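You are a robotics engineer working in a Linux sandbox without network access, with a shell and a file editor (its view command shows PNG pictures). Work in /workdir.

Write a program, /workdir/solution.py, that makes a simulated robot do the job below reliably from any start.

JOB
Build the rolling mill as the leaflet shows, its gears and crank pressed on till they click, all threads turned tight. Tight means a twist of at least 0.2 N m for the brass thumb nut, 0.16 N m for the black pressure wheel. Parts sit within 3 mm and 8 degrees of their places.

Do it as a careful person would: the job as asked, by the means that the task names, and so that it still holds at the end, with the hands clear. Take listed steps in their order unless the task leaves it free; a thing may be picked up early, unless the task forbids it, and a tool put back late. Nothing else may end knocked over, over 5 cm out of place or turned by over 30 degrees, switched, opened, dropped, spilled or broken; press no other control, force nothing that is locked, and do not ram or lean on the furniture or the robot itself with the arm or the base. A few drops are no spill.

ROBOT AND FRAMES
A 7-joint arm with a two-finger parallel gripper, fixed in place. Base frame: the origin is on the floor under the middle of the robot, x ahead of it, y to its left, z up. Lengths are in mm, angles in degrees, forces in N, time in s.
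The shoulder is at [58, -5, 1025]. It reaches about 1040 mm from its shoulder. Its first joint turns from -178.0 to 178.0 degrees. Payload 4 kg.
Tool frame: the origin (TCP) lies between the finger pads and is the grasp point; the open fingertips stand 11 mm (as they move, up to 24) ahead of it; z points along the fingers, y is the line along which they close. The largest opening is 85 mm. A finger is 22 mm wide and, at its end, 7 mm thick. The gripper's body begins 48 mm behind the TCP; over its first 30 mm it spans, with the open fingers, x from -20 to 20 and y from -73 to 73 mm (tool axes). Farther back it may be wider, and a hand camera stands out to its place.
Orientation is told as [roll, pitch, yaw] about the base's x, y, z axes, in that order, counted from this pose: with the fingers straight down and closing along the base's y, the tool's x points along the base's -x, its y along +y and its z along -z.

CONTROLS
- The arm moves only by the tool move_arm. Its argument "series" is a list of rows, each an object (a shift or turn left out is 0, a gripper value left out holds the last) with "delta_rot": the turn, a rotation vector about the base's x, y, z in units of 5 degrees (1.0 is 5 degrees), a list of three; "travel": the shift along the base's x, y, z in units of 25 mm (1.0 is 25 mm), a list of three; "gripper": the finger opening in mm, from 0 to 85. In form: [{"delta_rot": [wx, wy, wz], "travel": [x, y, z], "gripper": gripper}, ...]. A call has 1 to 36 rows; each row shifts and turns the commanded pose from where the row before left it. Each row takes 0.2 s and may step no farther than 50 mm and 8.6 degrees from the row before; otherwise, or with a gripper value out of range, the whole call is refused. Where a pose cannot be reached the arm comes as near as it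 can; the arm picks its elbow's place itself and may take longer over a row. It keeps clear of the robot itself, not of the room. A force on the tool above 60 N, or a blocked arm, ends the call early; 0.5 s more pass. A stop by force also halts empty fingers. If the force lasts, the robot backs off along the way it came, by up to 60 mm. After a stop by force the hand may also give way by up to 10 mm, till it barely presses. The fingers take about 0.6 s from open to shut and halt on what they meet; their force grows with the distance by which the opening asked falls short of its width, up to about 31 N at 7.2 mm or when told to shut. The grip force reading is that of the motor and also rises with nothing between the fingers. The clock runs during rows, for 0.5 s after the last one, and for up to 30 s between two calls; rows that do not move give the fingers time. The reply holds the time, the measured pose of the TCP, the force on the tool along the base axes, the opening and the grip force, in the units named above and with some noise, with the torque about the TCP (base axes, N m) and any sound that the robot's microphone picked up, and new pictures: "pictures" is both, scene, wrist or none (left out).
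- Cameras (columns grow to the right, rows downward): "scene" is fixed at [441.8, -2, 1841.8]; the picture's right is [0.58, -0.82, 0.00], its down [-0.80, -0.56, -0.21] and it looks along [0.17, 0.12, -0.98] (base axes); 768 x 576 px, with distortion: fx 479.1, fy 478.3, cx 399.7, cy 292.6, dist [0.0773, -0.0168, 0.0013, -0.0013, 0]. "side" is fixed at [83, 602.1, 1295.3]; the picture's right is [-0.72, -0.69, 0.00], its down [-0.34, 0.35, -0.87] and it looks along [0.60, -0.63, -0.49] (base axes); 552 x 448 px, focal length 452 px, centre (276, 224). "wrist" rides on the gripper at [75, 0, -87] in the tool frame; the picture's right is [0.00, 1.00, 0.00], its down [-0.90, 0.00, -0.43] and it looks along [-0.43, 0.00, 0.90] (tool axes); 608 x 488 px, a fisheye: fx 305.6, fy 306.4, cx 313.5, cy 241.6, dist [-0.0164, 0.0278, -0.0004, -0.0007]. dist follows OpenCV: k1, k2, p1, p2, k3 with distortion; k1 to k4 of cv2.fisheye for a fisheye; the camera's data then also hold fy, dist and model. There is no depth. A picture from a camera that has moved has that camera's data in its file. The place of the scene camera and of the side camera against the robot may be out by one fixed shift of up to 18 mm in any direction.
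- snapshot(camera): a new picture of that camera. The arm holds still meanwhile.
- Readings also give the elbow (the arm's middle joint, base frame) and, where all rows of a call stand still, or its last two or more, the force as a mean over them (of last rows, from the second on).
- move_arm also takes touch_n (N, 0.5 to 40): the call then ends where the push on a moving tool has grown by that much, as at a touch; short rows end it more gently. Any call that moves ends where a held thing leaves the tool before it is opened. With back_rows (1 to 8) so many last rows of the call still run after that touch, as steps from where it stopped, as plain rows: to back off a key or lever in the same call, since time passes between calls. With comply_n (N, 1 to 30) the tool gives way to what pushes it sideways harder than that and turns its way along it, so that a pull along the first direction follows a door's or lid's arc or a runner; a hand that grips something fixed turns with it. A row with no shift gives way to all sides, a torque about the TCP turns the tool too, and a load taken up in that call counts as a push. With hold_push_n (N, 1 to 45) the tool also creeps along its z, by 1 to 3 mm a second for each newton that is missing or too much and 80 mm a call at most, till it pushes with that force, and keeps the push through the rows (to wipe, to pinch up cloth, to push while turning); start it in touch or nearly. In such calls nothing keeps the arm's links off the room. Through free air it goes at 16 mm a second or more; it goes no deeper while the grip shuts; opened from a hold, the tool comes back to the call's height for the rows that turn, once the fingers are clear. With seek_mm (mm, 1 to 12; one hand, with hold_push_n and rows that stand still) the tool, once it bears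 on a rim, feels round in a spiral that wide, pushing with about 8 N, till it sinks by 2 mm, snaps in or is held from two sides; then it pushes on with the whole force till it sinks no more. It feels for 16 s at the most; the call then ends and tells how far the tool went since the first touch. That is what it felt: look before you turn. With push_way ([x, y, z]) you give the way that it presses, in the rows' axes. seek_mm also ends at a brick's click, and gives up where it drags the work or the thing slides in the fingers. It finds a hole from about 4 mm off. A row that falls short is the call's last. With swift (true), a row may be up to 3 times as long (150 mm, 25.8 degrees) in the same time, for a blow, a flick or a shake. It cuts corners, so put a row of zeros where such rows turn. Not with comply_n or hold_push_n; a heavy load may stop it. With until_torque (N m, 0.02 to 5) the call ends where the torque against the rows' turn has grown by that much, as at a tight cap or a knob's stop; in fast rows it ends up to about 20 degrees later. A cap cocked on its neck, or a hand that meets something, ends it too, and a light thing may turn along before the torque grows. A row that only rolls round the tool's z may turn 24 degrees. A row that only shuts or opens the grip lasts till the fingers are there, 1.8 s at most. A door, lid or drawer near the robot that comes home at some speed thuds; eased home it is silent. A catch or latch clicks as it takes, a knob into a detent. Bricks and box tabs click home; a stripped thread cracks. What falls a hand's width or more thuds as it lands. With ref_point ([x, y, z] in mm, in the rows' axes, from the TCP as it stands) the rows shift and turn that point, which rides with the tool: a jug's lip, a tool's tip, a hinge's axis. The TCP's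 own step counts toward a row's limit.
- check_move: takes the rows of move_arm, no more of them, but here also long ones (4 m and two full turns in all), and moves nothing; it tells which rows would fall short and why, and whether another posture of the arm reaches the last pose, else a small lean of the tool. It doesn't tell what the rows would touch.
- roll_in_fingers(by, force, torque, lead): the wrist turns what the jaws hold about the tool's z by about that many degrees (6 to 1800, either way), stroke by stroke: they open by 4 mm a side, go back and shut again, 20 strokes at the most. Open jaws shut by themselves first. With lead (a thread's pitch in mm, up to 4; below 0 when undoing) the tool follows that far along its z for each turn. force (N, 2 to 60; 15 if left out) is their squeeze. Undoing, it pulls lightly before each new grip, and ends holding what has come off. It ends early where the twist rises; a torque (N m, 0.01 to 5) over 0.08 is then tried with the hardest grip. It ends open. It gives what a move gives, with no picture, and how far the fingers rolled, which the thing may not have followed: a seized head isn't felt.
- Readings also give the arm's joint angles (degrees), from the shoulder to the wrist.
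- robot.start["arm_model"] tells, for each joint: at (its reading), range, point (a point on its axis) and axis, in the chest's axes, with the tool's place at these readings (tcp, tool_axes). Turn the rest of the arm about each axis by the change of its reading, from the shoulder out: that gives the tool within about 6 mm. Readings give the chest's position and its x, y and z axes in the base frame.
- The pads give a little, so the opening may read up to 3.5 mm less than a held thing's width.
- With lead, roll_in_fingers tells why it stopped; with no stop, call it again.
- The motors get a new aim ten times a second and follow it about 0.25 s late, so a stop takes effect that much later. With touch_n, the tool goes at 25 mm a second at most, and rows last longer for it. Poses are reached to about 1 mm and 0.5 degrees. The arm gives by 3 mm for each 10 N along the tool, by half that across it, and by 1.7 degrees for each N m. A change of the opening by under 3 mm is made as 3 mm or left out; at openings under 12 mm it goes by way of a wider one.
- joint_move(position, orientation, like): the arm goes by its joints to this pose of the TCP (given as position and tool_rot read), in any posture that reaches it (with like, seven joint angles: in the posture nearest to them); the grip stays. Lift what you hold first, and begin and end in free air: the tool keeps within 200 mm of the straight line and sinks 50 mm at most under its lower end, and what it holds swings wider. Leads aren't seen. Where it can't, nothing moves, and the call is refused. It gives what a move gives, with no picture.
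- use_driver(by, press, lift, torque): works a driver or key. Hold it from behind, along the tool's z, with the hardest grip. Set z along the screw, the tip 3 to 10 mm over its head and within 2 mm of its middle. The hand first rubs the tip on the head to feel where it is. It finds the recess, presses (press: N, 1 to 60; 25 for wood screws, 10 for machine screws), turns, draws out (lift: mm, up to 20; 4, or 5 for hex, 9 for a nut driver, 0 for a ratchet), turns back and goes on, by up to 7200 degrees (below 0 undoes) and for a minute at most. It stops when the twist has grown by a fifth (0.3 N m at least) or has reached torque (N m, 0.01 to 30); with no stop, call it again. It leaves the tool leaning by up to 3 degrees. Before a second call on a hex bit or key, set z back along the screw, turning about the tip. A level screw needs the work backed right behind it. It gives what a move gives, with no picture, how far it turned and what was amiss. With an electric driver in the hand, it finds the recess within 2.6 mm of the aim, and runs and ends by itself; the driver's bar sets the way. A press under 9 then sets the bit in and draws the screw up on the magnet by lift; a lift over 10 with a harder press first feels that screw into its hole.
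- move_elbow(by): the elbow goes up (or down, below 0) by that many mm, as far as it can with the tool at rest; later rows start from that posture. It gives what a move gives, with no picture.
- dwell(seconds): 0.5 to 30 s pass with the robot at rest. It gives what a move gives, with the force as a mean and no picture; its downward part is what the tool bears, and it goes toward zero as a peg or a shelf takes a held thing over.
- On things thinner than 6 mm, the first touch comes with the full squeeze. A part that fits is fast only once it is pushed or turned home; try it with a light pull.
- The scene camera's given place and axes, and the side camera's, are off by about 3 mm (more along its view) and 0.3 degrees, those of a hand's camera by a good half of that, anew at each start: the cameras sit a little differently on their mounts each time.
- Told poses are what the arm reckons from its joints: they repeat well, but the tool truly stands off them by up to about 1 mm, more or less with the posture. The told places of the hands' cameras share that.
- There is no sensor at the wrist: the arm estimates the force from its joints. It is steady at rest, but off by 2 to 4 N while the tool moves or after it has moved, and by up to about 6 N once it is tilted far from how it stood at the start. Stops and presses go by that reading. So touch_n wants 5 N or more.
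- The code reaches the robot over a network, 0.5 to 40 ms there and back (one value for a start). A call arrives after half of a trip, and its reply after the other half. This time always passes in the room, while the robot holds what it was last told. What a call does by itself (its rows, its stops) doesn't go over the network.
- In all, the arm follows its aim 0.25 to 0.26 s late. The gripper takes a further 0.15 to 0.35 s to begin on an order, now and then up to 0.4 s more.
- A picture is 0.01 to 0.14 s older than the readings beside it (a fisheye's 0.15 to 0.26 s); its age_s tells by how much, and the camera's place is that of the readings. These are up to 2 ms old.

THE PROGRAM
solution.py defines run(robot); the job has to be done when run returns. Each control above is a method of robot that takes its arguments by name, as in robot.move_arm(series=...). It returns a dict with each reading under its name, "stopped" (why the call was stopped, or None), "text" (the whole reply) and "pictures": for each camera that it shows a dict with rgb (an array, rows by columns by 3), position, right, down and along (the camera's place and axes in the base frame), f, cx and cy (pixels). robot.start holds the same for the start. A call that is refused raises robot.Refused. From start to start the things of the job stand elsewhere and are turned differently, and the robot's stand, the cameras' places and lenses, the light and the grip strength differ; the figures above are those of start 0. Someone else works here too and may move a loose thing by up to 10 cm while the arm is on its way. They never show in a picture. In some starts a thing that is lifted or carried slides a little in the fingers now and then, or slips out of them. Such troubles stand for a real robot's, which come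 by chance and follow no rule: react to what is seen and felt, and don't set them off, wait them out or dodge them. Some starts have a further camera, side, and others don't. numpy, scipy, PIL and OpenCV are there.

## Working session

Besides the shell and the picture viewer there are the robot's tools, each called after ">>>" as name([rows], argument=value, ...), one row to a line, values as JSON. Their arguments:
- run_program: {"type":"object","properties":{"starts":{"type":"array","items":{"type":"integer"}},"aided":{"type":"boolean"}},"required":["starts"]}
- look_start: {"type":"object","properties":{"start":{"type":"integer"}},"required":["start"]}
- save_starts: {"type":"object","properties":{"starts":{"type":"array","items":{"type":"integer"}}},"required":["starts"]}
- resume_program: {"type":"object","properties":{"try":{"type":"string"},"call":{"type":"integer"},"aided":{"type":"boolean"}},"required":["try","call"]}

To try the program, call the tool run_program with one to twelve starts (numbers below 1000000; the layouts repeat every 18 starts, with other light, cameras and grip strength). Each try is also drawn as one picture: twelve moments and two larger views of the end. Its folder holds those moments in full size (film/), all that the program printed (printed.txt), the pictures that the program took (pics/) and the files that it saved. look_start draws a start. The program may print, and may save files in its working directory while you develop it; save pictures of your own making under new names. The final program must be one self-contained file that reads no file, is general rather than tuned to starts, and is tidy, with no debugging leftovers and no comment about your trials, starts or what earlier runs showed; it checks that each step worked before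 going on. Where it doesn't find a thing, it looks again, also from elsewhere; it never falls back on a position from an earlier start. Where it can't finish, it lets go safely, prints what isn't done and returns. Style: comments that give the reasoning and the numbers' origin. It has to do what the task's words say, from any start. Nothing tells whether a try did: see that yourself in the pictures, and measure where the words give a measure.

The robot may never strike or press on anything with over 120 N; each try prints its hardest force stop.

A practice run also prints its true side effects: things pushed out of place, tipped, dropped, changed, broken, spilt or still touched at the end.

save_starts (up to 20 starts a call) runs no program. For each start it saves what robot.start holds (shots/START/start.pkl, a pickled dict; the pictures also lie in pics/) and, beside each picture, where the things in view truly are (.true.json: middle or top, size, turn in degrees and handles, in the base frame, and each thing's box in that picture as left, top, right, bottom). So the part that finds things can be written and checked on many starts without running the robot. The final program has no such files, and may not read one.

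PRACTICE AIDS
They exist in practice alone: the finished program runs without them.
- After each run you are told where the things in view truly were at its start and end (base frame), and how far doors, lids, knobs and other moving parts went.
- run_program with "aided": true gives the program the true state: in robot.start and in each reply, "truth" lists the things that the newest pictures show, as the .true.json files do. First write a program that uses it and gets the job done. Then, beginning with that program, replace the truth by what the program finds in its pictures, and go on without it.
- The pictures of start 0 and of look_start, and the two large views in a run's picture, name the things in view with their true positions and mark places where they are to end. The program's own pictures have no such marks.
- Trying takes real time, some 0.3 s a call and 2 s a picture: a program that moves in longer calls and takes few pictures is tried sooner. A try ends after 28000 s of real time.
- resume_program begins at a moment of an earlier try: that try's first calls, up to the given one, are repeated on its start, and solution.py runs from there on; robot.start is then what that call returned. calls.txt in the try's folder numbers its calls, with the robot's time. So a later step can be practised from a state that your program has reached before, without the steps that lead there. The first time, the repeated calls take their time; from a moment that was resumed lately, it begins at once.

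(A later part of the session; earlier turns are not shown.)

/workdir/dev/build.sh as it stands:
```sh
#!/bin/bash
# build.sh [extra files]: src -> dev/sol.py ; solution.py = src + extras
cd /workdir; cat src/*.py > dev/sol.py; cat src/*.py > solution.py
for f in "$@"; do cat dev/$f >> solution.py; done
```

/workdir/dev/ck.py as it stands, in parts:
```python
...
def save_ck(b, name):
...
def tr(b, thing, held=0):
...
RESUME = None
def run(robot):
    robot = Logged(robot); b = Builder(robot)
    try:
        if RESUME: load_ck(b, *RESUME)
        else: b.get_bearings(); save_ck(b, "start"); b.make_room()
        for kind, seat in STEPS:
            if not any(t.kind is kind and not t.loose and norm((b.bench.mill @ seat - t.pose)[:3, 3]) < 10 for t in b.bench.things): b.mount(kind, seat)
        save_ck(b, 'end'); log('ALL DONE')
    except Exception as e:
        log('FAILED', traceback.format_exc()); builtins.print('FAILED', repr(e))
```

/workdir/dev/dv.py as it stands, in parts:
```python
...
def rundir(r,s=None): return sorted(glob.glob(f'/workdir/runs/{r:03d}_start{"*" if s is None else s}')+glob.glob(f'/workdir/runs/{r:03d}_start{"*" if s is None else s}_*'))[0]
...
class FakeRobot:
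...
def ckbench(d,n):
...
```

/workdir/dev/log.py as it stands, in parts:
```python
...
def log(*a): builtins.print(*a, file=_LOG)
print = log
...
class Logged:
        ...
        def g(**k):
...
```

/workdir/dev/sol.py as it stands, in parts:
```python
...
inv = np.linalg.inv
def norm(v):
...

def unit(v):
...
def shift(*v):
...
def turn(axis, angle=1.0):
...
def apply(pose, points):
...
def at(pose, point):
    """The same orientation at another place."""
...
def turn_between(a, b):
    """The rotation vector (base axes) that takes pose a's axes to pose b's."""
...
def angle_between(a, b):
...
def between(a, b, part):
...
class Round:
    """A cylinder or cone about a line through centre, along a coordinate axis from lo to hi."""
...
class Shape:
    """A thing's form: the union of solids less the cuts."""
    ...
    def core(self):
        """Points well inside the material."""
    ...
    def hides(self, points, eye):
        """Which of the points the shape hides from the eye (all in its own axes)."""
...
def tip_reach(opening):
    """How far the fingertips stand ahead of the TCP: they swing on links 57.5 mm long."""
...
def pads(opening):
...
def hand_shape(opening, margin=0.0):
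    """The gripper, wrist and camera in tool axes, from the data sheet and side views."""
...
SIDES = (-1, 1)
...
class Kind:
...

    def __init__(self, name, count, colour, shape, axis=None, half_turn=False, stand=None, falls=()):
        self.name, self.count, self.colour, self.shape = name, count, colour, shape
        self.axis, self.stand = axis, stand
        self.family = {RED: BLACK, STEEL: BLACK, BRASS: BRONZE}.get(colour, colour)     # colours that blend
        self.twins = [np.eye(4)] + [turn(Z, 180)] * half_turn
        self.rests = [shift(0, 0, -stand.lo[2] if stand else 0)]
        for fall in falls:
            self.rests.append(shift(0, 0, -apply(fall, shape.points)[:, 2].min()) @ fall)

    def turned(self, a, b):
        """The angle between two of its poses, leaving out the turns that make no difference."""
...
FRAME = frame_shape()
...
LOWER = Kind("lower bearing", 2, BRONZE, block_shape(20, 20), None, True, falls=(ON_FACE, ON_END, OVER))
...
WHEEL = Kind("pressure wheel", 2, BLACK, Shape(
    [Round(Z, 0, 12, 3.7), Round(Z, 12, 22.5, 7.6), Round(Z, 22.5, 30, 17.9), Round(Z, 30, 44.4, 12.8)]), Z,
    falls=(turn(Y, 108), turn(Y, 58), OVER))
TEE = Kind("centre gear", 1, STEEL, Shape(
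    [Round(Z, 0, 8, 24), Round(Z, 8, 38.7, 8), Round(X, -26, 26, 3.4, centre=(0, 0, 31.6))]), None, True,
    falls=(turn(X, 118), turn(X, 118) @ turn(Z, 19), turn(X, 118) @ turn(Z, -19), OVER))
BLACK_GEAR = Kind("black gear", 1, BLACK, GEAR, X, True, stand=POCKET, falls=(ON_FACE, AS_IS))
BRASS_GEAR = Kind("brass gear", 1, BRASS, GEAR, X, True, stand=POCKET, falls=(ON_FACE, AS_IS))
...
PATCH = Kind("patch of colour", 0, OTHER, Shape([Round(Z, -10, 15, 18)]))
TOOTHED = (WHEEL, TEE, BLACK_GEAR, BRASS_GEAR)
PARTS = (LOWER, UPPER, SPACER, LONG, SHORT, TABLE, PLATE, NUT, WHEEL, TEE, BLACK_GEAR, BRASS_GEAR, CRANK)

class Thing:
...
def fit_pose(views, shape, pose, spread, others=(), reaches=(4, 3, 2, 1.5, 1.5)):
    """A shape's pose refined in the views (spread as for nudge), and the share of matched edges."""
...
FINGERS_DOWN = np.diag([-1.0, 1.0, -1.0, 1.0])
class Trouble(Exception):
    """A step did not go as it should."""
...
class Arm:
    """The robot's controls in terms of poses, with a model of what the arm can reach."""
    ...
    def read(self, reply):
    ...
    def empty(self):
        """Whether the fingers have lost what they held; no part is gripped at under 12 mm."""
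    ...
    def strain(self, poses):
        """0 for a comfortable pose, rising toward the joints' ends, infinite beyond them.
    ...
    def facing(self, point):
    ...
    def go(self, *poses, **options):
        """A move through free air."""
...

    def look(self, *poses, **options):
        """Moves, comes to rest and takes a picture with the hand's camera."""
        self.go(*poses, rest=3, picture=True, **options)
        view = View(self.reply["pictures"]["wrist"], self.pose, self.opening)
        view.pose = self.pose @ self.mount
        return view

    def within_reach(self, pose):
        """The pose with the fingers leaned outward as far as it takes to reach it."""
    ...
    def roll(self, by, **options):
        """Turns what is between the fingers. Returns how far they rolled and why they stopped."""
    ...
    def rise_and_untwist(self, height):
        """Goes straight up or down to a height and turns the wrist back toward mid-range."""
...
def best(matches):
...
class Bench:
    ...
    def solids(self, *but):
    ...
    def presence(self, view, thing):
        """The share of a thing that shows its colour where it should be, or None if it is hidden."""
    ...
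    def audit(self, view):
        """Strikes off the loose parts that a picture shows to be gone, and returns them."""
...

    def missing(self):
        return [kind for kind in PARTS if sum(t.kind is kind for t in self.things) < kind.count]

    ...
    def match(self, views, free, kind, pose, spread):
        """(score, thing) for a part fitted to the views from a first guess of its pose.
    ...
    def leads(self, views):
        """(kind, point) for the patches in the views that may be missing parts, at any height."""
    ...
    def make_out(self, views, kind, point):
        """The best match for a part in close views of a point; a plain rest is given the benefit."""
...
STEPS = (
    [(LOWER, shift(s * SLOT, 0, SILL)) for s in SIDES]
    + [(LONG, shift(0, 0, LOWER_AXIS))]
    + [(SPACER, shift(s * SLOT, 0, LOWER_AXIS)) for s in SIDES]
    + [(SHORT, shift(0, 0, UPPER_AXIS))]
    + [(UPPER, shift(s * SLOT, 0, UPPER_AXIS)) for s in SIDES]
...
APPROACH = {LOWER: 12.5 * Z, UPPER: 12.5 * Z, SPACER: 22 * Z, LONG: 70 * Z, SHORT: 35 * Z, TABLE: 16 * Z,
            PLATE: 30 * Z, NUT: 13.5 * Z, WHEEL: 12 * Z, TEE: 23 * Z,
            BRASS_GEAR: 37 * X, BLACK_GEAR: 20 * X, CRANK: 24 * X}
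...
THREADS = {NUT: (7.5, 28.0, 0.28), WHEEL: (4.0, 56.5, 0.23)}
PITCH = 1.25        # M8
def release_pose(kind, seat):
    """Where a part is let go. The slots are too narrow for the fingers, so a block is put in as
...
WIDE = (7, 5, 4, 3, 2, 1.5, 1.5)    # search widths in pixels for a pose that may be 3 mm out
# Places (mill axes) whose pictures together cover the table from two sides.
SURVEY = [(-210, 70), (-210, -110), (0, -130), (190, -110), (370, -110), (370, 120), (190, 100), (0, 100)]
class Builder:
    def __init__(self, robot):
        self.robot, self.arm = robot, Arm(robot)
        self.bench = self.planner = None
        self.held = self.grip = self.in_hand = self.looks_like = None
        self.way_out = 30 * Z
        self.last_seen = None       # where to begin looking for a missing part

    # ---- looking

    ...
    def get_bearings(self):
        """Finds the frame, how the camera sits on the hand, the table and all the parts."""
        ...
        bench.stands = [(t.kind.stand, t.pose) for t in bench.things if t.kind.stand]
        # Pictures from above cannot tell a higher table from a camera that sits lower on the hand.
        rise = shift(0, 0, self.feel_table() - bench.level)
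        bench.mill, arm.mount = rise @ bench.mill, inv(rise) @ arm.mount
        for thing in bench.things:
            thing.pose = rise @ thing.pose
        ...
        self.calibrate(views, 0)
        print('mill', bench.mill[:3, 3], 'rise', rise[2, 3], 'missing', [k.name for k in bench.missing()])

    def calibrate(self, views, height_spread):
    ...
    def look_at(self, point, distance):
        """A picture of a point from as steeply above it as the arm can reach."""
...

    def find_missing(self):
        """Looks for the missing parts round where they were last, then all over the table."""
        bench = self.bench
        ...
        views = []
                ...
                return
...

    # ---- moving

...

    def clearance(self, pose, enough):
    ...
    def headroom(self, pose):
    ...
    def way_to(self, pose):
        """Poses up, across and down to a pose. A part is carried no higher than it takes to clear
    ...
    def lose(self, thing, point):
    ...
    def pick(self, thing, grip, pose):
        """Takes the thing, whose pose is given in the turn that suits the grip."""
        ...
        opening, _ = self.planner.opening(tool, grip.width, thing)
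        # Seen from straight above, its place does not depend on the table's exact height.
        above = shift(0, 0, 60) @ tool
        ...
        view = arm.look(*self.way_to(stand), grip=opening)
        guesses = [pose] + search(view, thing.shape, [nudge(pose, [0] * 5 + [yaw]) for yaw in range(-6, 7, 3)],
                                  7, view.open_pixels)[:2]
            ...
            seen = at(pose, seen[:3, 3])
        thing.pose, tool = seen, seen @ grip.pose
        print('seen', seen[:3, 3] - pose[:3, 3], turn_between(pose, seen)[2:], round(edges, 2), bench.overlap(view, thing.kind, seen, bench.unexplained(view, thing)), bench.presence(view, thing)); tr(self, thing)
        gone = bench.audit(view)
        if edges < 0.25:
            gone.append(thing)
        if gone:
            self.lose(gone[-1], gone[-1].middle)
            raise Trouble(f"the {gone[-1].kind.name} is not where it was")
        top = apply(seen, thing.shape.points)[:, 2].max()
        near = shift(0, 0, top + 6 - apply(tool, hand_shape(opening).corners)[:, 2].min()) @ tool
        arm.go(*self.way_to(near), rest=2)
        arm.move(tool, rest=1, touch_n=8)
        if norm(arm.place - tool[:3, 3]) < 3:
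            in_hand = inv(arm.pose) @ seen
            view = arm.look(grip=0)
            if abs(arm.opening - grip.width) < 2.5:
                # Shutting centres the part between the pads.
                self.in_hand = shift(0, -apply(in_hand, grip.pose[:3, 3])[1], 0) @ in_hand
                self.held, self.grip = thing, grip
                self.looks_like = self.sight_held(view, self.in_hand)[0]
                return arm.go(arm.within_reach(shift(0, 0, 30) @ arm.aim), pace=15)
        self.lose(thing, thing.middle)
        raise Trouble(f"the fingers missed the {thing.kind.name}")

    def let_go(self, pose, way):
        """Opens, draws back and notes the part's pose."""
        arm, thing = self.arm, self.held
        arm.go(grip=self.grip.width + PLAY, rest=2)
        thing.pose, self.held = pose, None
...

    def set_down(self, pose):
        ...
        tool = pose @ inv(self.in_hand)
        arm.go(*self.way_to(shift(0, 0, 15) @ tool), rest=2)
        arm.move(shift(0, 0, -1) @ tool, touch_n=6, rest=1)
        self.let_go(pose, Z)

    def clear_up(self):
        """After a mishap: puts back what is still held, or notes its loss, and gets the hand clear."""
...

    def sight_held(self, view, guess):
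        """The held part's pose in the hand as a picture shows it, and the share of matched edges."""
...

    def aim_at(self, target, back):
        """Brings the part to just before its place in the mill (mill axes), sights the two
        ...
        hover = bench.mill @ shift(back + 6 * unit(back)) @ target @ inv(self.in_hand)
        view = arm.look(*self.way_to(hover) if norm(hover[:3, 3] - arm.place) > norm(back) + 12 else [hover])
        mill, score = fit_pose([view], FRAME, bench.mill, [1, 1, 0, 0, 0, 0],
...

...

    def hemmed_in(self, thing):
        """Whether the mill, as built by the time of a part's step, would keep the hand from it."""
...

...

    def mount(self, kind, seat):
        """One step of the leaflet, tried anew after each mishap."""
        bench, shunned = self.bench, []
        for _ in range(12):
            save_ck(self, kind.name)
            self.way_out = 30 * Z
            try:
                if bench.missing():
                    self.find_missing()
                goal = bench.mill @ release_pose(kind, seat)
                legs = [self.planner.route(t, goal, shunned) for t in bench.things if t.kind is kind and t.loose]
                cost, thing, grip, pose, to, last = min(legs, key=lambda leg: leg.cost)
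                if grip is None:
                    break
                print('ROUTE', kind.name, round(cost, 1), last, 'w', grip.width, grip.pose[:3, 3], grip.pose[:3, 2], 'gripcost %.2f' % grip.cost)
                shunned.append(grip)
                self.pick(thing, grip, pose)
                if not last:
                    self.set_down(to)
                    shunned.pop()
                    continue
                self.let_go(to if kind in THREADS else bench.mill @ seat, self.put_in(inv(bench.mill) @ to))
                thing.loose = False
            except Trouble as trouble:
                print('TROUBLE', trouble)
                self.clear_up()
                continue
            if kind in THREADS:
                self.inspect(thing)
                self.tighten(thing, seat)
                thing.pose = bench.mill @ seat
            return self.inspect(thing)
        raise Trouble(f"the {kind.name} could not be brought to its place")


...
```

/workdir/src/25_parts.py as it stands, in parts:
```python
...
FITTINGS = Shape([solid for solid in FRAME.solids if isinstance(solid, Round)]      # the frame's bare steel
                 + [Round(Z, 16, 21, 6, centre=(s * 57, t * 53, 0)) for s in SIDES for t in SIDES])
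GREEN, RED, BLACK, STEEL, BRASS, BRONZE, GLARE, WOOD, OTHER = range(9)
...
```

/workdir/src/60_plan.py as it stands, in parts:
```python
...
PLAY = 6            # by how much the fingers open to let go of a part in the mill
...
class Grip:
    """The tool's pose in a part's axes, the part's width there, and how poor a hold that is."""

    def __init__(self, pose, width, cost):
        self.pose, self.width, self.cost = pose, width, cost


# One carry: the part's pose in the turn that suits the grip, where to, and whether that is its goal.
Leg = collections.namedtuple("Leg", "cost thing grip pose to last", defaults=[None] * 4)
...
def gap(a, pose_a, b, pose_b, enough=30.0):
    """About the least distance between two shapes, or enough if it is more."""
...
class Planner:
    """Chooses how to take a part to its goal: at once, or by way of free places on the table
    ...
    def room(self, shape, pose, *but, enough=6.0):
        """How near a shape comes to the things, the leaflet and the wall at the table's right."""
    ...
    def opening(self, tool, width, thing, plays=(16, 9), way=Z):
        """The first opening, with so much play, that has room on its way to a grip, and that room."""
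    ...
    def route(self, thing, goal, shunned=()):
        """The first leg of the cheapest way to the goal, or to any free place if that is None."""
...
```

```bash
cd /workdir; cat > dev/ed.py <<'E'
def sub(f,a,b,n=1):
    import glob
    f=glob.glob(f'/workdir/src/{f}*')[0]
    s=open(f).read(); assert s.count(a)>=1,(f,a); assert n==0 or s.count(a)==1,('ambiguous',a); open(f,'w').write(s.replace(a,b))
def cut(f,a,b,new):
    """replace from a up to (not including) b"""
    import glob
    f=glob.glob(f'/workdir/src/{f}*')[0]
    s=open(f).read(); i=s.index(a); j=len(s) if b is None else s.index(b,i); open(f,'w').write(s[:i]+new+s[j:])
E
cd dev; python - <<'E'
from ed import *
sub('40','''    def look(self, *poses''','''    def feel(self, pose):
        """Goes toward a pose till the tool touches something, and returns by how much it fell short.
        The force estimate jumps as the arm sets off, so a touch only counts when it repeats."""
        way, short = unit(pose[:3, 3] - self.place), np.inf
        while True:
            stopped = self.move(pose, touch_n=7, rest=2)
            before, short = short, (pose[:3, 3] - self.place) @ way
            if not stopped or "left the tool" in stopped or not 2 < short < before - 1.5:
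                return short
            self.move(shift(-4 * way) @ self.aim)

    def look(self, *poses''')
cut('70','    def find_missing(','    # ---- moving','''    def look_closely(self, thing, wanted, opening=85, orientations=()):
        """A near picture that shows much of a thing; wanted rates the direction from it to the camera."""
        arm, middle = self.arm, thing.middle
        stances = [arm.stance(middle, lean, spin) for lean in range(0, 80, 12) for spin in (0, -90, 90)]
        options = []
        for k, stance in enumerate([at(pose, middle) for pose in orientations] + stances):
            for x, y, distance in itertools.product((0.15, -0.15, -0.45), (0, -0.6, 0.6), (140, 180, 240)):
                pose = stance @ shift(-arm.mount[:3, 3] - distance * unit([x, y, 1]))
                merit = wanted(-stance[:3, :3] @ unit([x, y, 1])) + 0.3 * (k < len(orientations))
                options.append((merit - distance / 300 - 0.2 * abs(y) - 0.15 * arm.strain(pose)
                                - norm(turn_between(stances[0], pose)) / 1000, pose))
        points = apply(thing.pose, thing.shape.core[:60])
        nearby = [(shape, pose) for shape, pose in self.bench.solids(thing)
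                  if norm(pose[:3, 3] - middle) < shape.radius + 90]
        choice = -np.inf, None
        for merit, pose in sorted(options, key=lambda option: -option[0]):
            if merit <= choice[0]:
                break
            if self.headroom(pose) > 45 and self.clearance(pose, 12) > 11:
                eye = apply(pose, arm.mount[:3, 3])
                hidden = np.any([shape.hides(apply(inv(place), points), apply(inv(place), eye))
                                 for shape, place in nearby + [(hand_shape(opening, 3.0), pose)]], 0)
                choice = best([choice, (merit - 2 * hidden.mean(), pose)])
        if choice[1] is None:
            return self.look_at(middle, 300)
        return arm.look(*self.way_to(choice[1]), grip=opening)

    def look_round(self, thing, count):
        """Takes near pictures of a thing, each from a new side, and yields those taken so far."""
        views = []
        for _ in range(count):
            sides = [unit(view.eye - thing.middle) for view in views] or [Z]
            views.append(self.look_closely(thing, lambda way: min(45, *(angle_between(way, s) for s in sides)) / 30))
            yield views

    def examine(self, kind, point):
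        """Looks whether a missing part lies at a point, and how."""
        *_, views = self.look_round(Thing(PATCH, shift(point)), 3)
        score, thing = self.bench.make_out(views, kind, point)
        print('EXAMINE', kind.name, [v.n for v in views], point.tolist(), round(score, 2), apply(inv(self.bench.mill), thing.middle)); tr(self, thing) #DEV
        if score > 1.05:
            thing.examined = True
            self.bench.things.append(thing)

    def find_missing(self, views=()):
        """Follows up what the given views show of the missing parts, then looks round where one
        was seen last, then all over the table."""
        bench, views, tried = self.bench, list(views), []
        x, y, _ = apply(inv(bench.mill), self.last_seen)
        stops = [(x - 70, y), (x + 70, y), (x, y - 90), (x, y + 90)] + SURVEY
        while True:
            for kind, point in bench.leads(views) if len(views) > 1 else ():
                if kind in bench.missing() and all(k is not kind or norm(p - point) > 30 for k, p in tried):
                    tried.append((kind, point))
                    self.examine(kind, point)
            if not bench.missing() or not stops:
                break
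            x, y = stops.pop(0)
            views = views[-2:] + [self.look_at(apply(bench.mill, [np.clip(x, -280, 380), np.clip(y, -140, 130), 0]), 300)]
            bench.audit(views[-1])
        self.given_up = bench.missing()

''')
sub('70','''        self.last_seen = None       # where to begin looking for a missing part
''','''        self.last_seen = None       # where to begin looking for a missing part
        self.given_up = []          # the kinds that the last search did not turn up
''')
sub('70','''[k.name for k in bench.missing()])
''','''[k.name for k in bench.missing()]) #DEV
        self.find_missing(views)
''')
cut('70','        # Seen from straight above, its','        guesses = ','''        # Seen from straight above, its place does not depend on its exact height.
        view = self.look_closely(thing, lambda way: 2 * way[2], opening, [tool])
''')
cut('70','        thing.pose, tool = seen, seen','    def let_go(','''        thing.pose, tool = seen, seen @ grip.pose
        print('seen', view.n, seen[:3, 3] - pose[:3, 3], turn_between(pose, seen)[2:], round(edges, 2), bench.presence(view, thing)); tr(self, thing) #DEV
        gone = bench.audit(view)
        if edges < 0.5 * thing.kind.sharpness and not thing.examined:
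            gone.append(thing)
        if gone:
            self.lose(gone[-1], gone[-1].middle)
            raise Trouble(f"the {gone[-1].kind.name} is not where it was")
        top = apply(seen, thing.shape.points)[:, 2].max()
        near = shift(0, 0, top + 6 - apply(tool, hand_shape(opening).corners)[:, 2].min()) @ tool
        arm.go(*self.way_to(near), grip=opening, rest=2)
        if arm.feel(tool) < 3:
            in_hand = inv(arm.pose) @ seen
            view = arm.look(grip=0)
            if abs(arm.opening - grip.width) < 2.5 or grip.rough and not arm.empty():
                # Shutting centres the part between the pads.
                self.in_hand = shift(0, -apply(in_hand, grip.pose[:3, 3])[1], 0) @ in_hand
                self.held, self.width, thing.examined = thing, arm.opening, False
                self.first_sight = view
                dump_hand(self, view, 'grip') #DEV
                return arm.go(arm.within_reach(shift(0, 0, 30) @ arm.aim), pace=15)
        self.lose(thing, thing.middle)
        raise Trouble(f"the fingers missed the {thing.kind.name}")

''')
sub('70','self.held = self.grip = self.in_hand = self.looks_like = None','self.held = self.width = self.in_hand = self.first_sight = None')
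sub('70','self.grip.width + PLAY','self.width + PLAY')
sub('70','''        arm.go(*self.way_to(shift(0, 0, 15) @ tool), rest=2)
        arm.move(shift(0, 0, -1) @ tool, touch_n=6, rest=1)
''','''        arm.go(*self.way_to(shift(0, 0, 20) @ tool), pace=CARRY, rest=2)
        arm.feel(shift(0, 0, -1) @ tool)
''')
sub('70','# Places (mill axes) whose','CARRY = 25          # mm a row with a part in the hand, so that one that slips is not flung\n# Places (mill axes) whose')
cut('70','    def sight_held(','    def aim_at(','')
cut('70','        view = arm.look(*self.way_to(hover)','    def hemmed_in(','''        view = arm.look(*self.way_to(hover) if norm(hover[:3, 3] - arm.place) > norm(back) + 12 else [hover], pace=CARRY)
        mill, score = fit_pose([view], FRAME, bench.mill, [1, 1, 0, 0, 0, 0],
                               bench.solids(self.held)[1:] + [(self.held.shape, view.tool @ self.in_hand)])
        print('frame', (inv(bench.mill) @ mill)[:3, 3], round(score, 2)) #DEV
        if back[2] and score > 0.4 and norm((mill - bench.mill)[:3, 3]) < 1.5:
            bench.mill = between(bench.mill, mill, 0.4)
        dump_hand(self, view, 'hover') #DEV
        return bench.mill @ target @ inv(self.in_hand)

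    def put_in(self, target):
        """Slides the held part into its place, feeling round for the way in if it meets a rim."""
        arm, kind = self.arm, self.held.kind
        way = self.bench.mill[:3, :3] @ unit(APPROACH[kind])
        pressed = not APPROACH[kind][2]
        arm.sounds.clear()
        # Push fits take up to 24 N.
        for seek, push in ((3, 24), (5, 32)):
            tool = self.aim_at(target, APPROACH[kind])
            self.way_out = way * norm(APPROACH[kind])
            arm.go(shift(self.way_out) @ tool, rest=2)
            for _ in range(3):
                short = arm.feel(shift(way * ((tool - arm.aim)[:3, 3] @ way - 0.5)) @ arm.aim) - 0.5
                print('   short', round(short, 1)); tr(self, self.held, 1) #DEV
                if arm.empty():
                    raise Trouble(f"the {kind.name} left the fingers")
                if short < 2.5 and not pressed:
                    return
                arm.move(rest=4, hold_push_n=push if pressed else 8, seek_mm=seek, push_way=(-way).tolist())
                left = (arm.place - tool[:3, 3]) @ way
                print('   left', round(left, 1), inv(self.bench.mill)[:3, :3] @ (arm.place - tool[:3, 3])) #DEV
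                if {"snap", "click"} & set(arm.sounds) if pressed else left < 1:
                    return
                if not 0 < left < short - 2:
                    break
        raise Trouble(f"the {kind.name} does not go in")

    def check(self, thing):
        """Makes sure that a part sits where it was put. From aslant, a wrong height shows as a shift."""
        bench = self.bench
        for views in self.look_round(thing, 3):
            pose, edges = fit_pose(views, thing.shape, thing.pose, [2, 2, 0, 0, 0, 4], bench.solids(thing))
            shares = [bench.presence(view, thing) for view in views]
            print('CHECK', thing.kind.name, views[-1].n, shares, inv(bench.mill)[:3, :3] @ (pose - thing.pose)[:3, 3], round(thing.kind.turned(pose, thing.pose), 1), round(edges, 2)); tr(self, thing) #DEV
            if (np.mean([share for share in shares if share is not None] or [0]) > 0.6
                    and edges > 0.4 * thing.kind.sharpness
                    and norm((pose - thing.pose)[:3, 3]) < 2.5 and thing.kind.turned(pose, thing.pose) < 7):
                return
        self.lose(thing, thing.middle)
        raise Trouble(f"the {thing.kind.name} does not sit right")

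    def tighten(self, thing, seat):
        """Screws home a part that stands on its thread. One that binds early is backed off once."""
        arm = self.arm
        travel, height, torque = THREADS[thing.kind]
        tool = arm.stance(apply(self.bench.mill @ seat, [0, 0, travel + height]))
        arm.go(*self.way_to(shift(0, 0, 20) @ tool), grip=38, rest=2)
        sunk, stopped = 0, "" if arm.feel(tool) < 3 else "in the way"
        arm.sounds.clear()
        for second_try in (False, True):
            while not stopped and sunk < travel + 2 * PITCH:
                # The fingers creep up from stroke to stroke.
                arm.move(at(arm.aim, tool[:3, 3] - min(sunk, travel) * Z), touch_n=10)
                rolled, stopped = arm.roll(900, lead=PITCH, torque=torque)
                sunk += PITCH * rolled / 360
            tight = "torque" in stopped and sunk > travel - 2 and "crack" not in arm.sounds
            if tight or second_try or "twist" not in stopped:
                break
            arm.roll(-min(900, 360 * sunk / PITCH + 90), lead=-PITCH, force=40)
            arm.move(grip=38, rest=2)
            sunk, stopped = max(0, sunk - 2.5 * PITCH), ""
        print('   turns', sunk / PITCH, stopped) #DEV
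        arm.move(grip=38)
        arm.rise_and_untwist(tool[2, 3] + 45)
        if not tight:
            self.lose(thing, thing.middle)
            raise Trouble(f"the {thing.kind.name} did not come tight")
        thing.pose = self.bench.mill @ seat

    def build_in(self, thing, to, seat):
        """Takes the held part to the pose where it is let go in the mill, and makes it fast."""
        arm, bench, kind = self.arm, self.bench, thing.kind
        target = inv(bench.mill) @ to
        try:
            self.put_in(target)
        except Trouble:
            # A part that slips out right over its place may well have dropped into it.
            if not arm.empty() or not APPROACH[kind][2] or norm((arm.pose @ self.in_hand - to)[:2, 3]) > 10:
                raise
        self.let_go(bench.mill @ (target if kind in THREADS else seat), bench.mill[:3, :3] @ unit(APPROACH[kind]))
        thing.loose = False
        self.check(thing)
        if kind in THREADS:
            self.tighten(thing, seat)
            self.check(thing)

''')
cut('70','    def mount(','def run(','''    def mount(self, kind, seat):
        """One step of the leaflet, tried anew after each mishap."""
        bench, shunned = self.bench, []
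        for _ in range(14):
            save_ck(self, kind.name) #DEV
            self.way_out = 30 * Z
            try:
                if bench.missing() != self.given_up or not bench.loose(kind):
                    self.find_missing()
                if not bench.loose(kind):
                    break
                goal = bench.mill @ release_pose(kind, seat)
                legs = [self.planner.route(thing, goal, shunned) for thing in bench.loose(kind)]
                if all(leg.grip is None for leg in legs):
                    legs = [self.planner.fish_out(thing) for thing in bench.loose(kind)]
                cost, thing, grip, pose, to, last = min(legs, key=lambda leg: leg.cost)
                if grip is None:
                    break
                print('ROUTE', kind.name, round(cost, 1), last, 'w', grip.width, grip.pose[:3, 3], grip.pose[:3, 2], 'gripcost %.2f' % grip.cost) #DEV
                shunned.append(grip)
                self.pick(thing, grip, pose)
                if last:
                    return self.build_in(thing, to, seat)
                self.set_down(to)
                shunned.pop()
                if grip.rough:
                    self.lose(thing, thing.middle)
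            except Trouble as trouble:
                print('TROUBLE', trouble) #DEV
                self.clear_up()
        raise Trouble(f"the {kind.name} could not be brought to its place")


''')
sub('50','    def missing(self):','''    def loose(self, kind):
        return [thing for thing in self.things if thing.kind is kind and thing.loose]

    def missing(self):''')
sub('60','''and how poor a hold that is."""

    def __init__(self, pose, width, cost):
        self.pose, self.width, self.cost = pose, width, cost
''','''and how poor a hold that is.
    A rough grip takes the part by its corners, so that it turns as the fingers shut."""

    def __init__(self, pose, width, cost, rough=False):
        self.pose, self.width, self.cost, self.rough = pose, width, cost, rough
''')
open('/workdir/src/60_plan.py','a').write('''
    def fish_out(self, thing):
        """The leg to a free place for a part that lies where no proper grip has room."""
        points, found = apply(thing.pose, thing.shape.points), []
        middles = {tuple(apply(thing.pose, hull.mean(0)).round()) for hull in thing.shape.hulls[:3]}
        for middle, yaw, lean, cant, depth in itertools.product(
                middles, range(0, 360, 15), range(-45, 46, 15), (0, -15, 15), (9, 4)):
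            tips = shift(middle) @ turn(Z, yaw) @ turn(Y, lean) @ turn(X, cant) @ FINGERS_DOWN @ shift(0, 0, depth)
            x, y, z = apply(inv(tips), points).T
            y = y[(abs(x) < 12) & (z < 0)]
            if len(y) and 8 < np.ptp(y) < 70:
                tool = tips @ shift(0, (y.min() + y.max()) / 2, -tip_reach(np.ptp(y)))
                low = apply(tool, hand_shape(np.ptp(y)).corners)[:, 2].min() - self.bench.level - 1.5
                if low > -4:
                    tool = shift(0, 0, max(0, -low)) @ tool
                    cost = self.arm.strain(tool) + (abs(lean) + 3 * abs(cant) + 2 * np.ptp(y)) / 60 - depth / 10
                    found.append((cost, tool, np.ptp(y)))
        spots = sorted(self.spots(thing), key=lambda entry: entry[1])
        foot = np.r_[thing.middle[:2], points[:, 2].min()]
        for cost, tool, width in sorted(found, key=lambda entry: entry[0]):
            if (cost < np.inf and self.opening(tool, width, thing)[1] > 0.8
                    and gap(hand_shape(width + 9), tool, thing.shape, thing.pose) > 1):
                for spot, _ in spots:
                    move = shift(spot) @ turn(Z, self.arm.facing(spot) - self.arm.facing(foot)) @ shift(-foot)
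                    if self.arm.strain(move @ tool) < 3 and self.opening(move @ tool, width, thing)[1] > 3:
                        grip = Grip(inv(thing.pose) @ tool, width, cost, rough=True)
                        return Leg(cost, thing, grip, thing.pose, move @ thing.pose, False)
        return Leg(np.inf, thing)
''')
sub('25','TOOTHED = (WHEEL, TEE, BLACK_GEAR, BRASS_GEAR)\n','''# The models have no teeth, so from close by fewer of their edges match.
WHEEL.sharpness = TEE.sharpness = BLACK_GEAR.sharpness = BRASS_GEAR.sharpness = 0.4
''')
sub('25','''    def __init__(self, name, count''','''    sharpness = 0.75    # the usual share of matched edges in a near picture

    def __init__(self, name, count''')
E
cat >> ck.py <<'E'
def dump_hand(b, view, tag):
    T = [t for t in b.arm.reply.get('truth') or []]
    pickle.dump(dict(n=view.n, tag=tag, kind=b.held.kind.name, in_hand=b.in_hand, truth=T, first=b.first_sight.n), open(f'h{view.n}.pkl', 'wb'))
    log('hand', tag, view.n); tr(b, b.held, 1)
E
cat > e8.py <<'E'
def run(robot):
    robot = Logged(robot); b = Builder(robot)
    try:
        b.get_bearings(); save_ck(b, "start")
        for kind in PARTS:
            for t in b.bench.loose(kind)[-1:]:
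                b.bench.things.remove(t); n = len(b.bench.things)
                b.examine(kind, t.middle + np.random.default_rng(n).normal(0, 3, 3))
                if len(b.bench.things) > n: log('DIFF', b.bench.things[-1].middle - t.middle, kind.turned(b.bench.things[-1].pose, t.pose))
                b.bench.things = b.bench.things[:n] + [t]
    except Exception as e:
        log('FAILED', traceback.format_exc()); builtins.print('FAILED', repr(e))
E
./build.sh log.py ck.py e8.py; python - <<'E'
from dv import *
d=rundir(19,3);B=ckbench(d,26);v=view(d,18)
for s in SIDES:
  for t in SIDES:
    p,sc=fit_pose([v,view(d,17)],Shape([Round(Z,16,20.5,5.2)]),B.mill@shift(57*s,53*t,0),[3,3,0,0,0,0],[(FRAME,B.mill)]);print(apply(inv(B.mill),p[:3,3]),sc)
import time
B=ckbench(d,193);th=Thing(LOWER,B.mill@shift(40,-80,0)@turn(Z,40));B.things.append(th)
P=Planner(Arm(FakeRobot(3)),B);t=time.time();print(P.route(th,B.mill@release_pose(*STEPS[0])).cost,time.time()-t);l=P.fish_out(th);print(l.cost,l.grip.width,inv(B.mill)@th.pose@l.grip.pose,time.time()-t)
E
```

```text
[-54.88 -53.28   0.  ] 0.6415094137191772
[-54.68  52.86   0.  ] 0.75
[ 55.86 -53.5    0.  ] 0.49441999197006226
[55.99 52.72  0.  ] 0.7122923135757446
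inf 6.333503007888794
0.7090009764332478 25.770029292997435 [[  0.25  -0.97  -0.07  41.24]
 [ -0.93  -0.26   0.25 -84.64]
 [ -0.26   0.    -0.97  29.18]
 [  0.     0.     0.     1.  ]] 6.8409013748168945
```

```bash
cd /workdir/dev; sed -i 's/centre=(s \* 57, t \* 53, 0)/centre=(s * 55.4, t * 53, 0)/' ../src/25_parts.py; sed -i 's/^def run(robot):/_full = run\ndef run(robot):\n    if os.getcwd().split("start")[-1] not in ("27", "34"): return _full(robot)/' e8.py; ./build.sh log.py ck.py e8.py; python -m pyflakes ../solution.py 2>&1 | head; (for i in $(seq 1 60); do free -m | sed -n 2p; uptime; sleep 30; done > /tmp/mem.log 2>&1 &)
```

```text
python3.13: No module named pyflakes
```

>>> run_program(starts=[27,34,1,2,4,5,9,16], aided=true)

```text
start 27: the program ran to its end; ended at 248 s after 61 calls; force stops 0; side effects: none; picture: runs/020_start27/film.png
truly, at the start (base frame, mm): 
truly, at the end (base frame, mm):

start 34: the program ran to its end; ended at 240 s after 60 calls; force stops 0; side effects: none; picture: runs/020_start34/film.png
truly, at the start (base frame, mm): 
truly, at the end (base frame, mm):

start 1: the program ran to its end; ended at 1276 s after 298 calls; force stops 0; side effects: none; picture: runs/020_start1/film.png
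truly, at the start (base frame, mm): 
truly, at the end (base frame, mm): bronze bearing middle [517.0, 303.0, 784.0], turned -45.0 degrees; black spacer block middle [576.0, 244.0, 811.0], turned 135.0 degrees; bronze bearing middle [517.0, 304.0, 839.0], turned -45.0 degrees; steel feed table middle [579.0, 306.0, 806.0], turned 135.0 degrees; bronze bearing middle [576.0, 244.0, 784.0], turned 135.0 degrees; black spacer block middle [517.0, 303.0, 811.0], turned 134.0 degrees; bronze bearing middle [576.0, 244.0, 839.0], turned -45.0 degrees; steel feed table middle [515.0, 242.0, 806.0], turned 135.0 degrees; long steel roll middle [557.0, 263.0, 794.0], turned -135.0 degrees; short steel roll middle [551.0, 270.0, 829.0], turned -136.0 degrees; green mill bridge middle [547.0, 274.0, 870.0], turned 135.0 degrees; silver handle wheel middle [547.0, 273.0, 890.0], turned 136.0 degrees; brass thumb nut middle [492.0, 279.0, 869.0], turned 147.0 degrees; brass thumb nut middle [601.0, 269.0, 869.0], turned -60.0 degrees; black pressure wheel middle [577.0, 244.0, 872.0], turned -77.0 degrees; black pressure wheel middle [517.0, 303.0, 872.0], turned 71.0 degrees

start 2: the program ran to its end; ended at 1365 s after 319 calls; force stops 0; side effects: none; picture: runs/020_start2/film.png
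truly, at the start (base frame, mm): 
truly, at the end (base frame, mm): bronze bearing middle [517.0, 304.0, 784.0], turned -46.0 degrees; black spacer block middle [577.0, 244.0, 811.0], turned -45.0 degrees; bronze bearing middle [517.0, 304.0, 839.0], turned -46.0 degrees; steel feed table middle [515.0, 242.0, 806.0], turned -44.0 degrees; bronze bearing middle [577.0, 244.0, 784.0], turned -45.0 degrees; black spacer block middle [517.0, 304.0, 811.0], turned 135.0 degrees; bronze bearing middle [576.0, 244.0, 839.0], turned -44.0 degrees; steel feed table middle [578.0, 305.0, 806.0], turned -45.0 degrees; long steel roll middle [557.0, 264.0, 794.0], turned 45.0 degrees; short steel roll middle [551.0, 270.0, 829.0], turned -135.0 degrees; green mill bridge middle [547.0, 274.0, 870.0], turned -45.0 degrees; silver handle wheel middle [547.0, 274.0, 890.0], turned -45.0 degrees; brass thumb nut middle [601.0, 269.0, 869.0], turned -12.0 degrees; brass thumb nut middle [492.0, 279.0, 869.0], turned -64.0 degrees; black pressure wheel middle [576.0, 244.0, 872.0], turned -26.0 degrees; black pressure wheel middle [517.0, 304.0, 872.0], turned -106.0 degrees

start 4: the program ran to its end; ended at 1698 s after 411 calls; force stops 0; side effects: none; picture: runs/020_start4/film.png
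truly, at the start (base frame, mm): 
truly, at the end (base frame, mm): bronze bearing middle [541.0, 209.0, 784.0], turned -45.0 degrees; black spacer block middle [541.0, 209.0, 811.0], turned -45.0 degrees; bronze bearing middle [481.0, 268.0, 839.0], turned -45.0 degrees; steel feed table middle [543.0, 271.0, 806.0], turned -45.0 degrees; bronze bearing middle [481.0, 269.0, 784.0], turned -45.0 degrees; black spacer block middle [482.0, 268.0, 811.0], turned 135.0 degrees; bronze bearing middle [541.0, 209.0, 839.0], turned -45.0 degrees; steel feed table middle [479.0, 207.0, 806.0], turned -45.0 degrees; long steel roll middle [522.0, 228.0, 794.0], turned 45.0 degrees; short steel roll middle [515.0, 234.0, 829.0], turned 45.0 degrees; green mill bridge middle [511.0, 239.0, 870.0], turned -46.0 degrees; silver handle wheel middle [511.0, 238.0, 890.0], turned 135.0 degrees; brass thumb nut middle [566.0, 234.0, 869.0], turned 90.0 degrees; brass thumb nut middle [457.0, 243.0, 869.0], turned 180.0 degrees; black pressure wheel middle [540.0, 209.0, 872.0], turned -129.0 degrees; black pressure wheel middle [482.0, 269.0, 872.0], turned 179.0 degrees

start 5: the program ran to its end; ended at 1373 s after 322 calls; force stops 0; side effects: none; picture: runs/020_start5/film.png
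truly, at the start (base frame, mm): 
truly, at the end (base frame, mm): bronze bearing middle [682.0, 209.0, 784.0], turned -45.0 degrees; black spacer block middle [682.0, 208.0, 811.0], turned 135.0 degrees; bronze bearing middle [682.0, 209.0, 839.0], turned -45.0 degrees; steel feed table middle [684.0, 270.0, 806.0], turned -45.0 degrees; bronze bearing middle [623.0, 268.0, 784.0], turned 135.0 degrees; black spacer block middle [623.0, 268.0, 811.0], turned 135.0 degrees; bronze bearing middle [623.0, 268.0, 839.0], turned -45.0 degrees; steel feed table middle [621.0, 206.0, 806.0], turned -45.0 degrees; long steel roll middle [663.0, 228.0, 794.0], turned 45.0 degrees; short steel roll middle [656.0, 234.0, 829.0], turned 46.0 degrees; green mill bridge middle [653.0, 239.0, 870.0], turned -45.0 degrees; silver handle wheel middle [653.0, 239.0, 890.0], turned 138.0 degrees; brass thumb nut middle [598.0, 243.0, 869.0], turned -34.0 degrees; brass thumb nut middle [707.0, 234.0, 869.0], turned 141.0 degrees; black pressure wheel middle [683.0, 209.0, 872.0], turned -38.0 degrees; black pressure wheel middle [623.0, 268.0, 872.0], turned -8.0 degrees

start 9: the program ran to its end; ended at 1390 s after 320 calls; force stops 0; side effects: none; picture: runs/020_start9/film.png
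truly, at the start (base frame, mm): 
truly, at the end (base frame, mm): bronze bearing middle [588.0, 163.0, 784.0], turned -45.0 degrees; black spacer block middle [647.0, 103.0, 811.0], turned -45.0 degrees; bronze bearing middle [647.0, 102.0, 839.0], turned 135.0 degrees; steel feed table middle [585.0, 101.0, 806.0], turned -45.0 degrees; bronze bearing middle [647.0, 103.0, 784.0], turned 135.0 degrees; black spacer block middle [588.0, 162.0, 811.0], turned -45.0 degrees; bronze bearing middle [588.0, 162.0, 839.0], turned -45.0 degrees; steel feed table middle [649.0, 164.0, 806.0], turned 135.0 degrees; long steel roll middle [628.0, 122.0, 794.0], turned 45.0 degrees; short steel roll middle [622.0, 129.0, 829.0], turned -135.0 degrees; green mill bridge middle [617.0, 133.0, 870.0], turned 135.0 degrees; silver handle wheel middle [617.0, 133.0, 890.0], turned -44.0 degrees; brass thumb nut middle [672.0, 128.0, 869.0], turned 95.0 degrees; brass thumb nut middle [563.0, 137.0, 869.0], turned -59.0 degrees; black pressure wheel middle [646.0, 103.0, 872.0], turned -1.0 degrees; black pressure wheel middle [587.0, 162.0, 872.0], turned 45.0 degrees

start 16: the program ran to its end; ended at 1329 s after 315 calls; force stops 0; side effects: none; picture: runs/020_start16/film.png
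truly, at the start (base frame, mm): 
truly, at the end (base frame, mm): bronze bearing middle [680.0, 115.0, 784.0], turned -90.0 degrees; black spacer block middle [680.0, 199.0, 811.0], turned -90.0 degrees; bronze bearing middle [680.0, 115.0, 839.0], turned -91.0 degrees; steel feed table middle [725.0, 157.0, 806.0], turned -91.0 degrees; bronze bearing middle [680.0, 199.0, 784.0], turned -90.0 degrees; black spacer block middle [680.0, 115.0, 811.0], turned 90.0 degrees; bronze bearing middle [680.0, 199.0, 839.0], turned -89.0 degrees; steel feed table middle [636.0, 157.0, 806.0], turned -90.0 degrees; long steel roll middle [680.0, 142.0, 794.0], turned 180.0 degrees; short steel roll middle [680.0, 151.0, 829.0], turned -180.0 degrees; green mill bridge middle [681.0, 157.0, 870.0], turned 90.0 degrees; silver handle wheel middle [680.0, 157.0, 890.0], turned -94.0 degrees; brass thumb nut middle [645.0, 199.0, 869.0], turned 174.0 degrees; brass thumb nut middle [715.0, 115.0, 869.0], turned 176.0 degrees; black pressure wheel middle [681.0, 115.0, 872.0], turned -131.0 degrees; black pressure wheel middle [680.0, 199.0, 872.0], turned 9.0 degrees
```

```bash
cd /workdir; sort -k3 -n /tmp/mem.log | grep Mem | tail -1; cat > dev/sm.sh <<'E'
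#!/bin/bash
for d in /workdir/runs/$1*; do echo "== $(basename $d) $(grep -o ' g[0-9][0-9]\.[0-9]' $d/log.txt | sed -n 8p) $(grep 'ck.*end' $d/log.txt | cut -c4-) snaps $(grep -c snap $d/log.txt) $(grep '  turns' $d/log.txt | awk '{printf "%.1f ",$2}')"; grep -E "TROUBLE|thud|ROOM|EXAMINE|FAILED|Error|crack|SLID" $d/log.txt | sed 's/.*heard/heard/; s/\[[0-9., -]*\] \[[0-9., -]*\]//' | cut -c1-${2:-130}; done
E
chmod +x dev/sm.sh; dev/sm.sh 020_start1; for s in 2 4 5 9; do dev/sm.sh 020_start$s/../020_start$s 2>/dev/null | awk -v s="020_start$s" '/^==/{p=($2==s)} p'; done
```

```text
Mem:            3984        2567        1246          13         393        1416
== 020_start1  g35.5 ck 298 end real 2150s cpu 97s snaps 3 5.9 6.0 2.9 2.9 
== 020_start16  g34.2 ck 315 end real 2268s cpu 90s snaps 3 6.2 6.1 2.9 2.9 
EXAMINE pressure wheel  1.41 [267.7   38.39  19.43]
TROUBLE the thumb nut is not where it was
EXAMINE thumb nut  1.82 [210.48  51.34   8.  ]
TROUBLE the pressure wheel is not where it was
EXAMINE pressure wheel  1.47 [248.55  27.98  19.43]
TROUBLE the pressure wheel is not where it was
EXAMINE pressure wheel  1.41 [290.19   2.11  19.43]
== 020_start2  g37.8 ck 319 end real 2318s cpu 92s snaps 3 6.2 6.0 2.9 2.9 
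TROUBLE the fingers missed the pressure wheel
EXAMINE pressure wheel  1.39 [120.92  69.32  19.43]
TROUBLE the pressure wheel is not where it was
EXAMINE pressure wheel  1.48 [163.18 130.48  19.43]
== 020_start4  g25.2 ck 411 end real 2659s cpu 101s snaps 3 7.7 6.0 3.0 3.0 
TROUBLE a move ended early: stopped in row 7: the held thing left the tool; the commanded pose is now the measured one
EXAMINE lower bearing  1.35 [-111.61   86.42    7.5 ]
TROUBLE a move ended early: stopped in row 3: the held thing left the tool; the commanded pose is now the measured one
EXAMINE lower bearing  1.54 [280.43 111.97   7.5 ]
TROUBLE the long roller does not go in
TROUBLE a move ended early: stopped in row 3: the held thing left the tool; the commanded pose is now the measured one
EXAMINE spacer  1.55 [-229.35 -117.63   17.5 ]
TROUBLE the upper bearing is not where it was
EXAMINE upper bearing  1.51 [ 60.37 -97.54  10.  ]
TROUBLE a move ended early: stopped in row 3: the held thing left the tool; the commanded pose is now the measured one
EXAMINE thumb nut  1.59 [  56.4  -177.31    8.  ]
TROUBLE a move ended early: stopped in row 3: the held thing left the tool; the commanded pose is now the measured one
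EXAMINE crank  1.53 [ 234.77 -120.52   22.  ]
TROUBLE a move ended early: out of reach
== 020_start5  g40.1 ck 322 end real 2239s cpu 98s snaps 3 6.0 6.1 3.0 3.0 
MAKE ROOM pressure wheel 8.466802167486522
TROUBLE the pressure wheel is not where it was
EXAMINE pressure wheel  1.39 [ 200.95 -194.48   19.43]
TROUBLE the pressure wheel is not where it was
EXAMINE pressure wheel  1.36 [-142.64 -186.89   15.01]
== 020_start9  g40.7 ck 320 end real 2260s cpu 95s snaps 3 6.0 6.0 2.9 2.9 
EXAMINE pressure wheel  1.39 [354.27 139.35  19.43]
```

```bash
cd /workdir; for s in 27 34; do grep -E "make_out|DIFF" runs/020_start$s/log.txt | cut -c1-130 | paste - - | cut -c13-170; done
```

```text
pressure wheel [(1.32, 108, 19), (1.42, 108, 19), (1.41, 108, 19), (1.41, 108, 19), (1.05, 180, 22)]	   make_out lower bearing [(0.13, 92, 18), (0.21, 90, 14)
upper bearing [(0.93, 77, 17), (1.75, 0, 10), (1.73, 0, 10), (1.72, 0, 10), (1.5, 180, 10)]	DIFF [-0.67  0.25  0.  ] 0.8815287337431875
spacer [(1.37, 179, 18), (1.44, 0, 18), (1.44, 0, 18), (0.89, 90, 14), (0.81, 90, 14)]	DIFF [-0.11  0.01  0.  ] 0.8020089207567568
long roller [(1.45, 106, 22), (1.48, 0, 22), (1.48, 0, 22), (1.45, 0, 22), (0.93, 0, 17)]	DIFF [-0.26 -0.31  0.  ] 1.198491636488594
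short roller [(1.56, 112, 23), (1.55, 0, 22), (1.55, 0, 22), (1.55, 0, 22), (0.88, 0, 22)]	DIFF [1.14 1.67 1.04] 3.1489863896529684
steel table [(1.71, 180, 6), (1.8, 0, 5), (1.76, 0, 5), (1.65, 0, 5)]	DIFF [ 0.21 -0.16  0.  ] 0.17948748752689148
top plate [(0.91, 6, 22), (1.8, 0, 18), (1.8, 0, 18), (1.16, 0, 18)]	DIFF [-0.38  0.06  0.  ] 0.05822827528124926
thumb nut [(0.96, 101, 12), (1.77, 0, 8), (1.74, 0, 8), (1.26, 45, 11), (1.23, 45, 11)]	DIFF [0.23 0.03 0.  ] 0.00011459665254114654
pressure wheel [(1.39, 108, 20), (1.48, 108, 19), (1.47, 108, 19), (1.47, 108, 19), (1.05, 180, 22)]	DIFF [ 0.14 -0.32  0.  ] 0.11728618520062226
centre gear [(1.29, 1, 19), (1.4, 0, 19), (1.39, 0, 19), (1.28, 0, 19), (0.98, 118, 16)]	DIFF [-0.02  0.15  0.  ] 0.8761712097891678
black gear [(1.37, 29, 23), (1.44, 0, 22), (1.42, 0, 22), (1.19, 0, 17), (0.97, 0, 17)]	DIFF [-1.24 -0.07  0.  ] 0.14791656356251054
brass gear [(1.46, 172, 21), (1.52, 0, 22), (1.51, 0, 22), (1.2, 0, 17), (1.19, 0, 17)]	DIFF [1.46 0.57 0.  ] 0.51354664984928
crank [(1.54, 1, 23), (1.57, 0, 22), (0.86, 0, 22), (0.62, 0, 22), (0.5, 145, 11)]	DIFF [ 0.01 -0.18  0.  ] 0.5147919838972835
pressure wheel [(1.22, 107, 19), (1.28, 108, 19), (1.27, 108, 19), (0.84, 108, 19), (0.78, 58, 15)]	   make_out lower bearing [(1.03, 178, 11), (1.62, 0, 10),
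-0.45  0.  ] 1.2623789094584223	   make_out upper bearing [(1.62, 2, 10), (1.66, 0, 10), (1.66, 0, 10), (1.66, 0, 10), (1.47, 180, 10)]
.09 0.  ] 0.3296778021112102	   make_out spacer [(0.7, 131, 22), (1.57, 0, 18), (1.57, 0, 18), (1.12, 90, 14), (0.99, 90, 14)]
 0.29  0.  ] 0.5217578255094865	   make_out long roller [(1.66, 78, 23), (1.67, 0, 22), (1.66, 0, 22), (1.39, 0, 22), (1.1, 0, 17)]
-0.66  0.  ] 0.19369674119814476	   make_out short roller [(1.24, 105, 23), (1.3, 0, 22), (1.27, 0, 22), (1.17, 0, 22), (1.09, 0, 17)]
-0.75  0.  ] 1.278384503384439	   make_out steel table [(0.57, 148, 17), (1.73, 0, 5), (1.56, 0, 5), (0.49, 0, 5)]
.22 0.  ] 0.05891826111454299	   make_out top plate [(1.73, 0, 19), (1.8, 0, 18), (1.8, 0, 18), (1.8, 0, 18)]
-0.96  0.  ] 0.0017950177417419587	   make_out thumb nut [(0.58, 92, 10), (1.18, 0, 8), (1.17, 0, 8), (0.89, 45, 11), (0.88, 45, 11)]
-0.61  0.  ] 0.00011459347208369784	   make_out pressure wheel [(1.14, 107, 19), (1.22, 108, 19), (1.12, 108, 19), (0.91, 58, 15), (0.79, 180, 22)]
.02 0.  ] 1.0279711787919819	   make_out centre gear [(1.25, 1, 20), (1.33, 0, 19), (1.33, 0, 19), (1.14, 0, 19), (0.57, 180, 19)]
.08 0.  ] 2.4339386177330007	   make_out black gear [(1.08, 147, 21), (1.4, 0, 22), (1.38, 0, 22), (1.37, 0, 22), (1.01, 0, 17)]
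-0.67  0.  ] 1.3654328264858455	   make_out brass gear [(1.25, 105, 20), (1.4, 0, 22), (1.39, 0, 22), (1.06, 0, 22), (1.05, 0, 17)]
-0.74  0.  ] 1.218233481138007	   make_out crank [(1.46, 1, 23), (1.51, 0, 22), (1.5, 0, 22), (0.64, 0, 22), (0.47, 145, 11)]
-0.74  0.  ] 0.3358068904639684	
```

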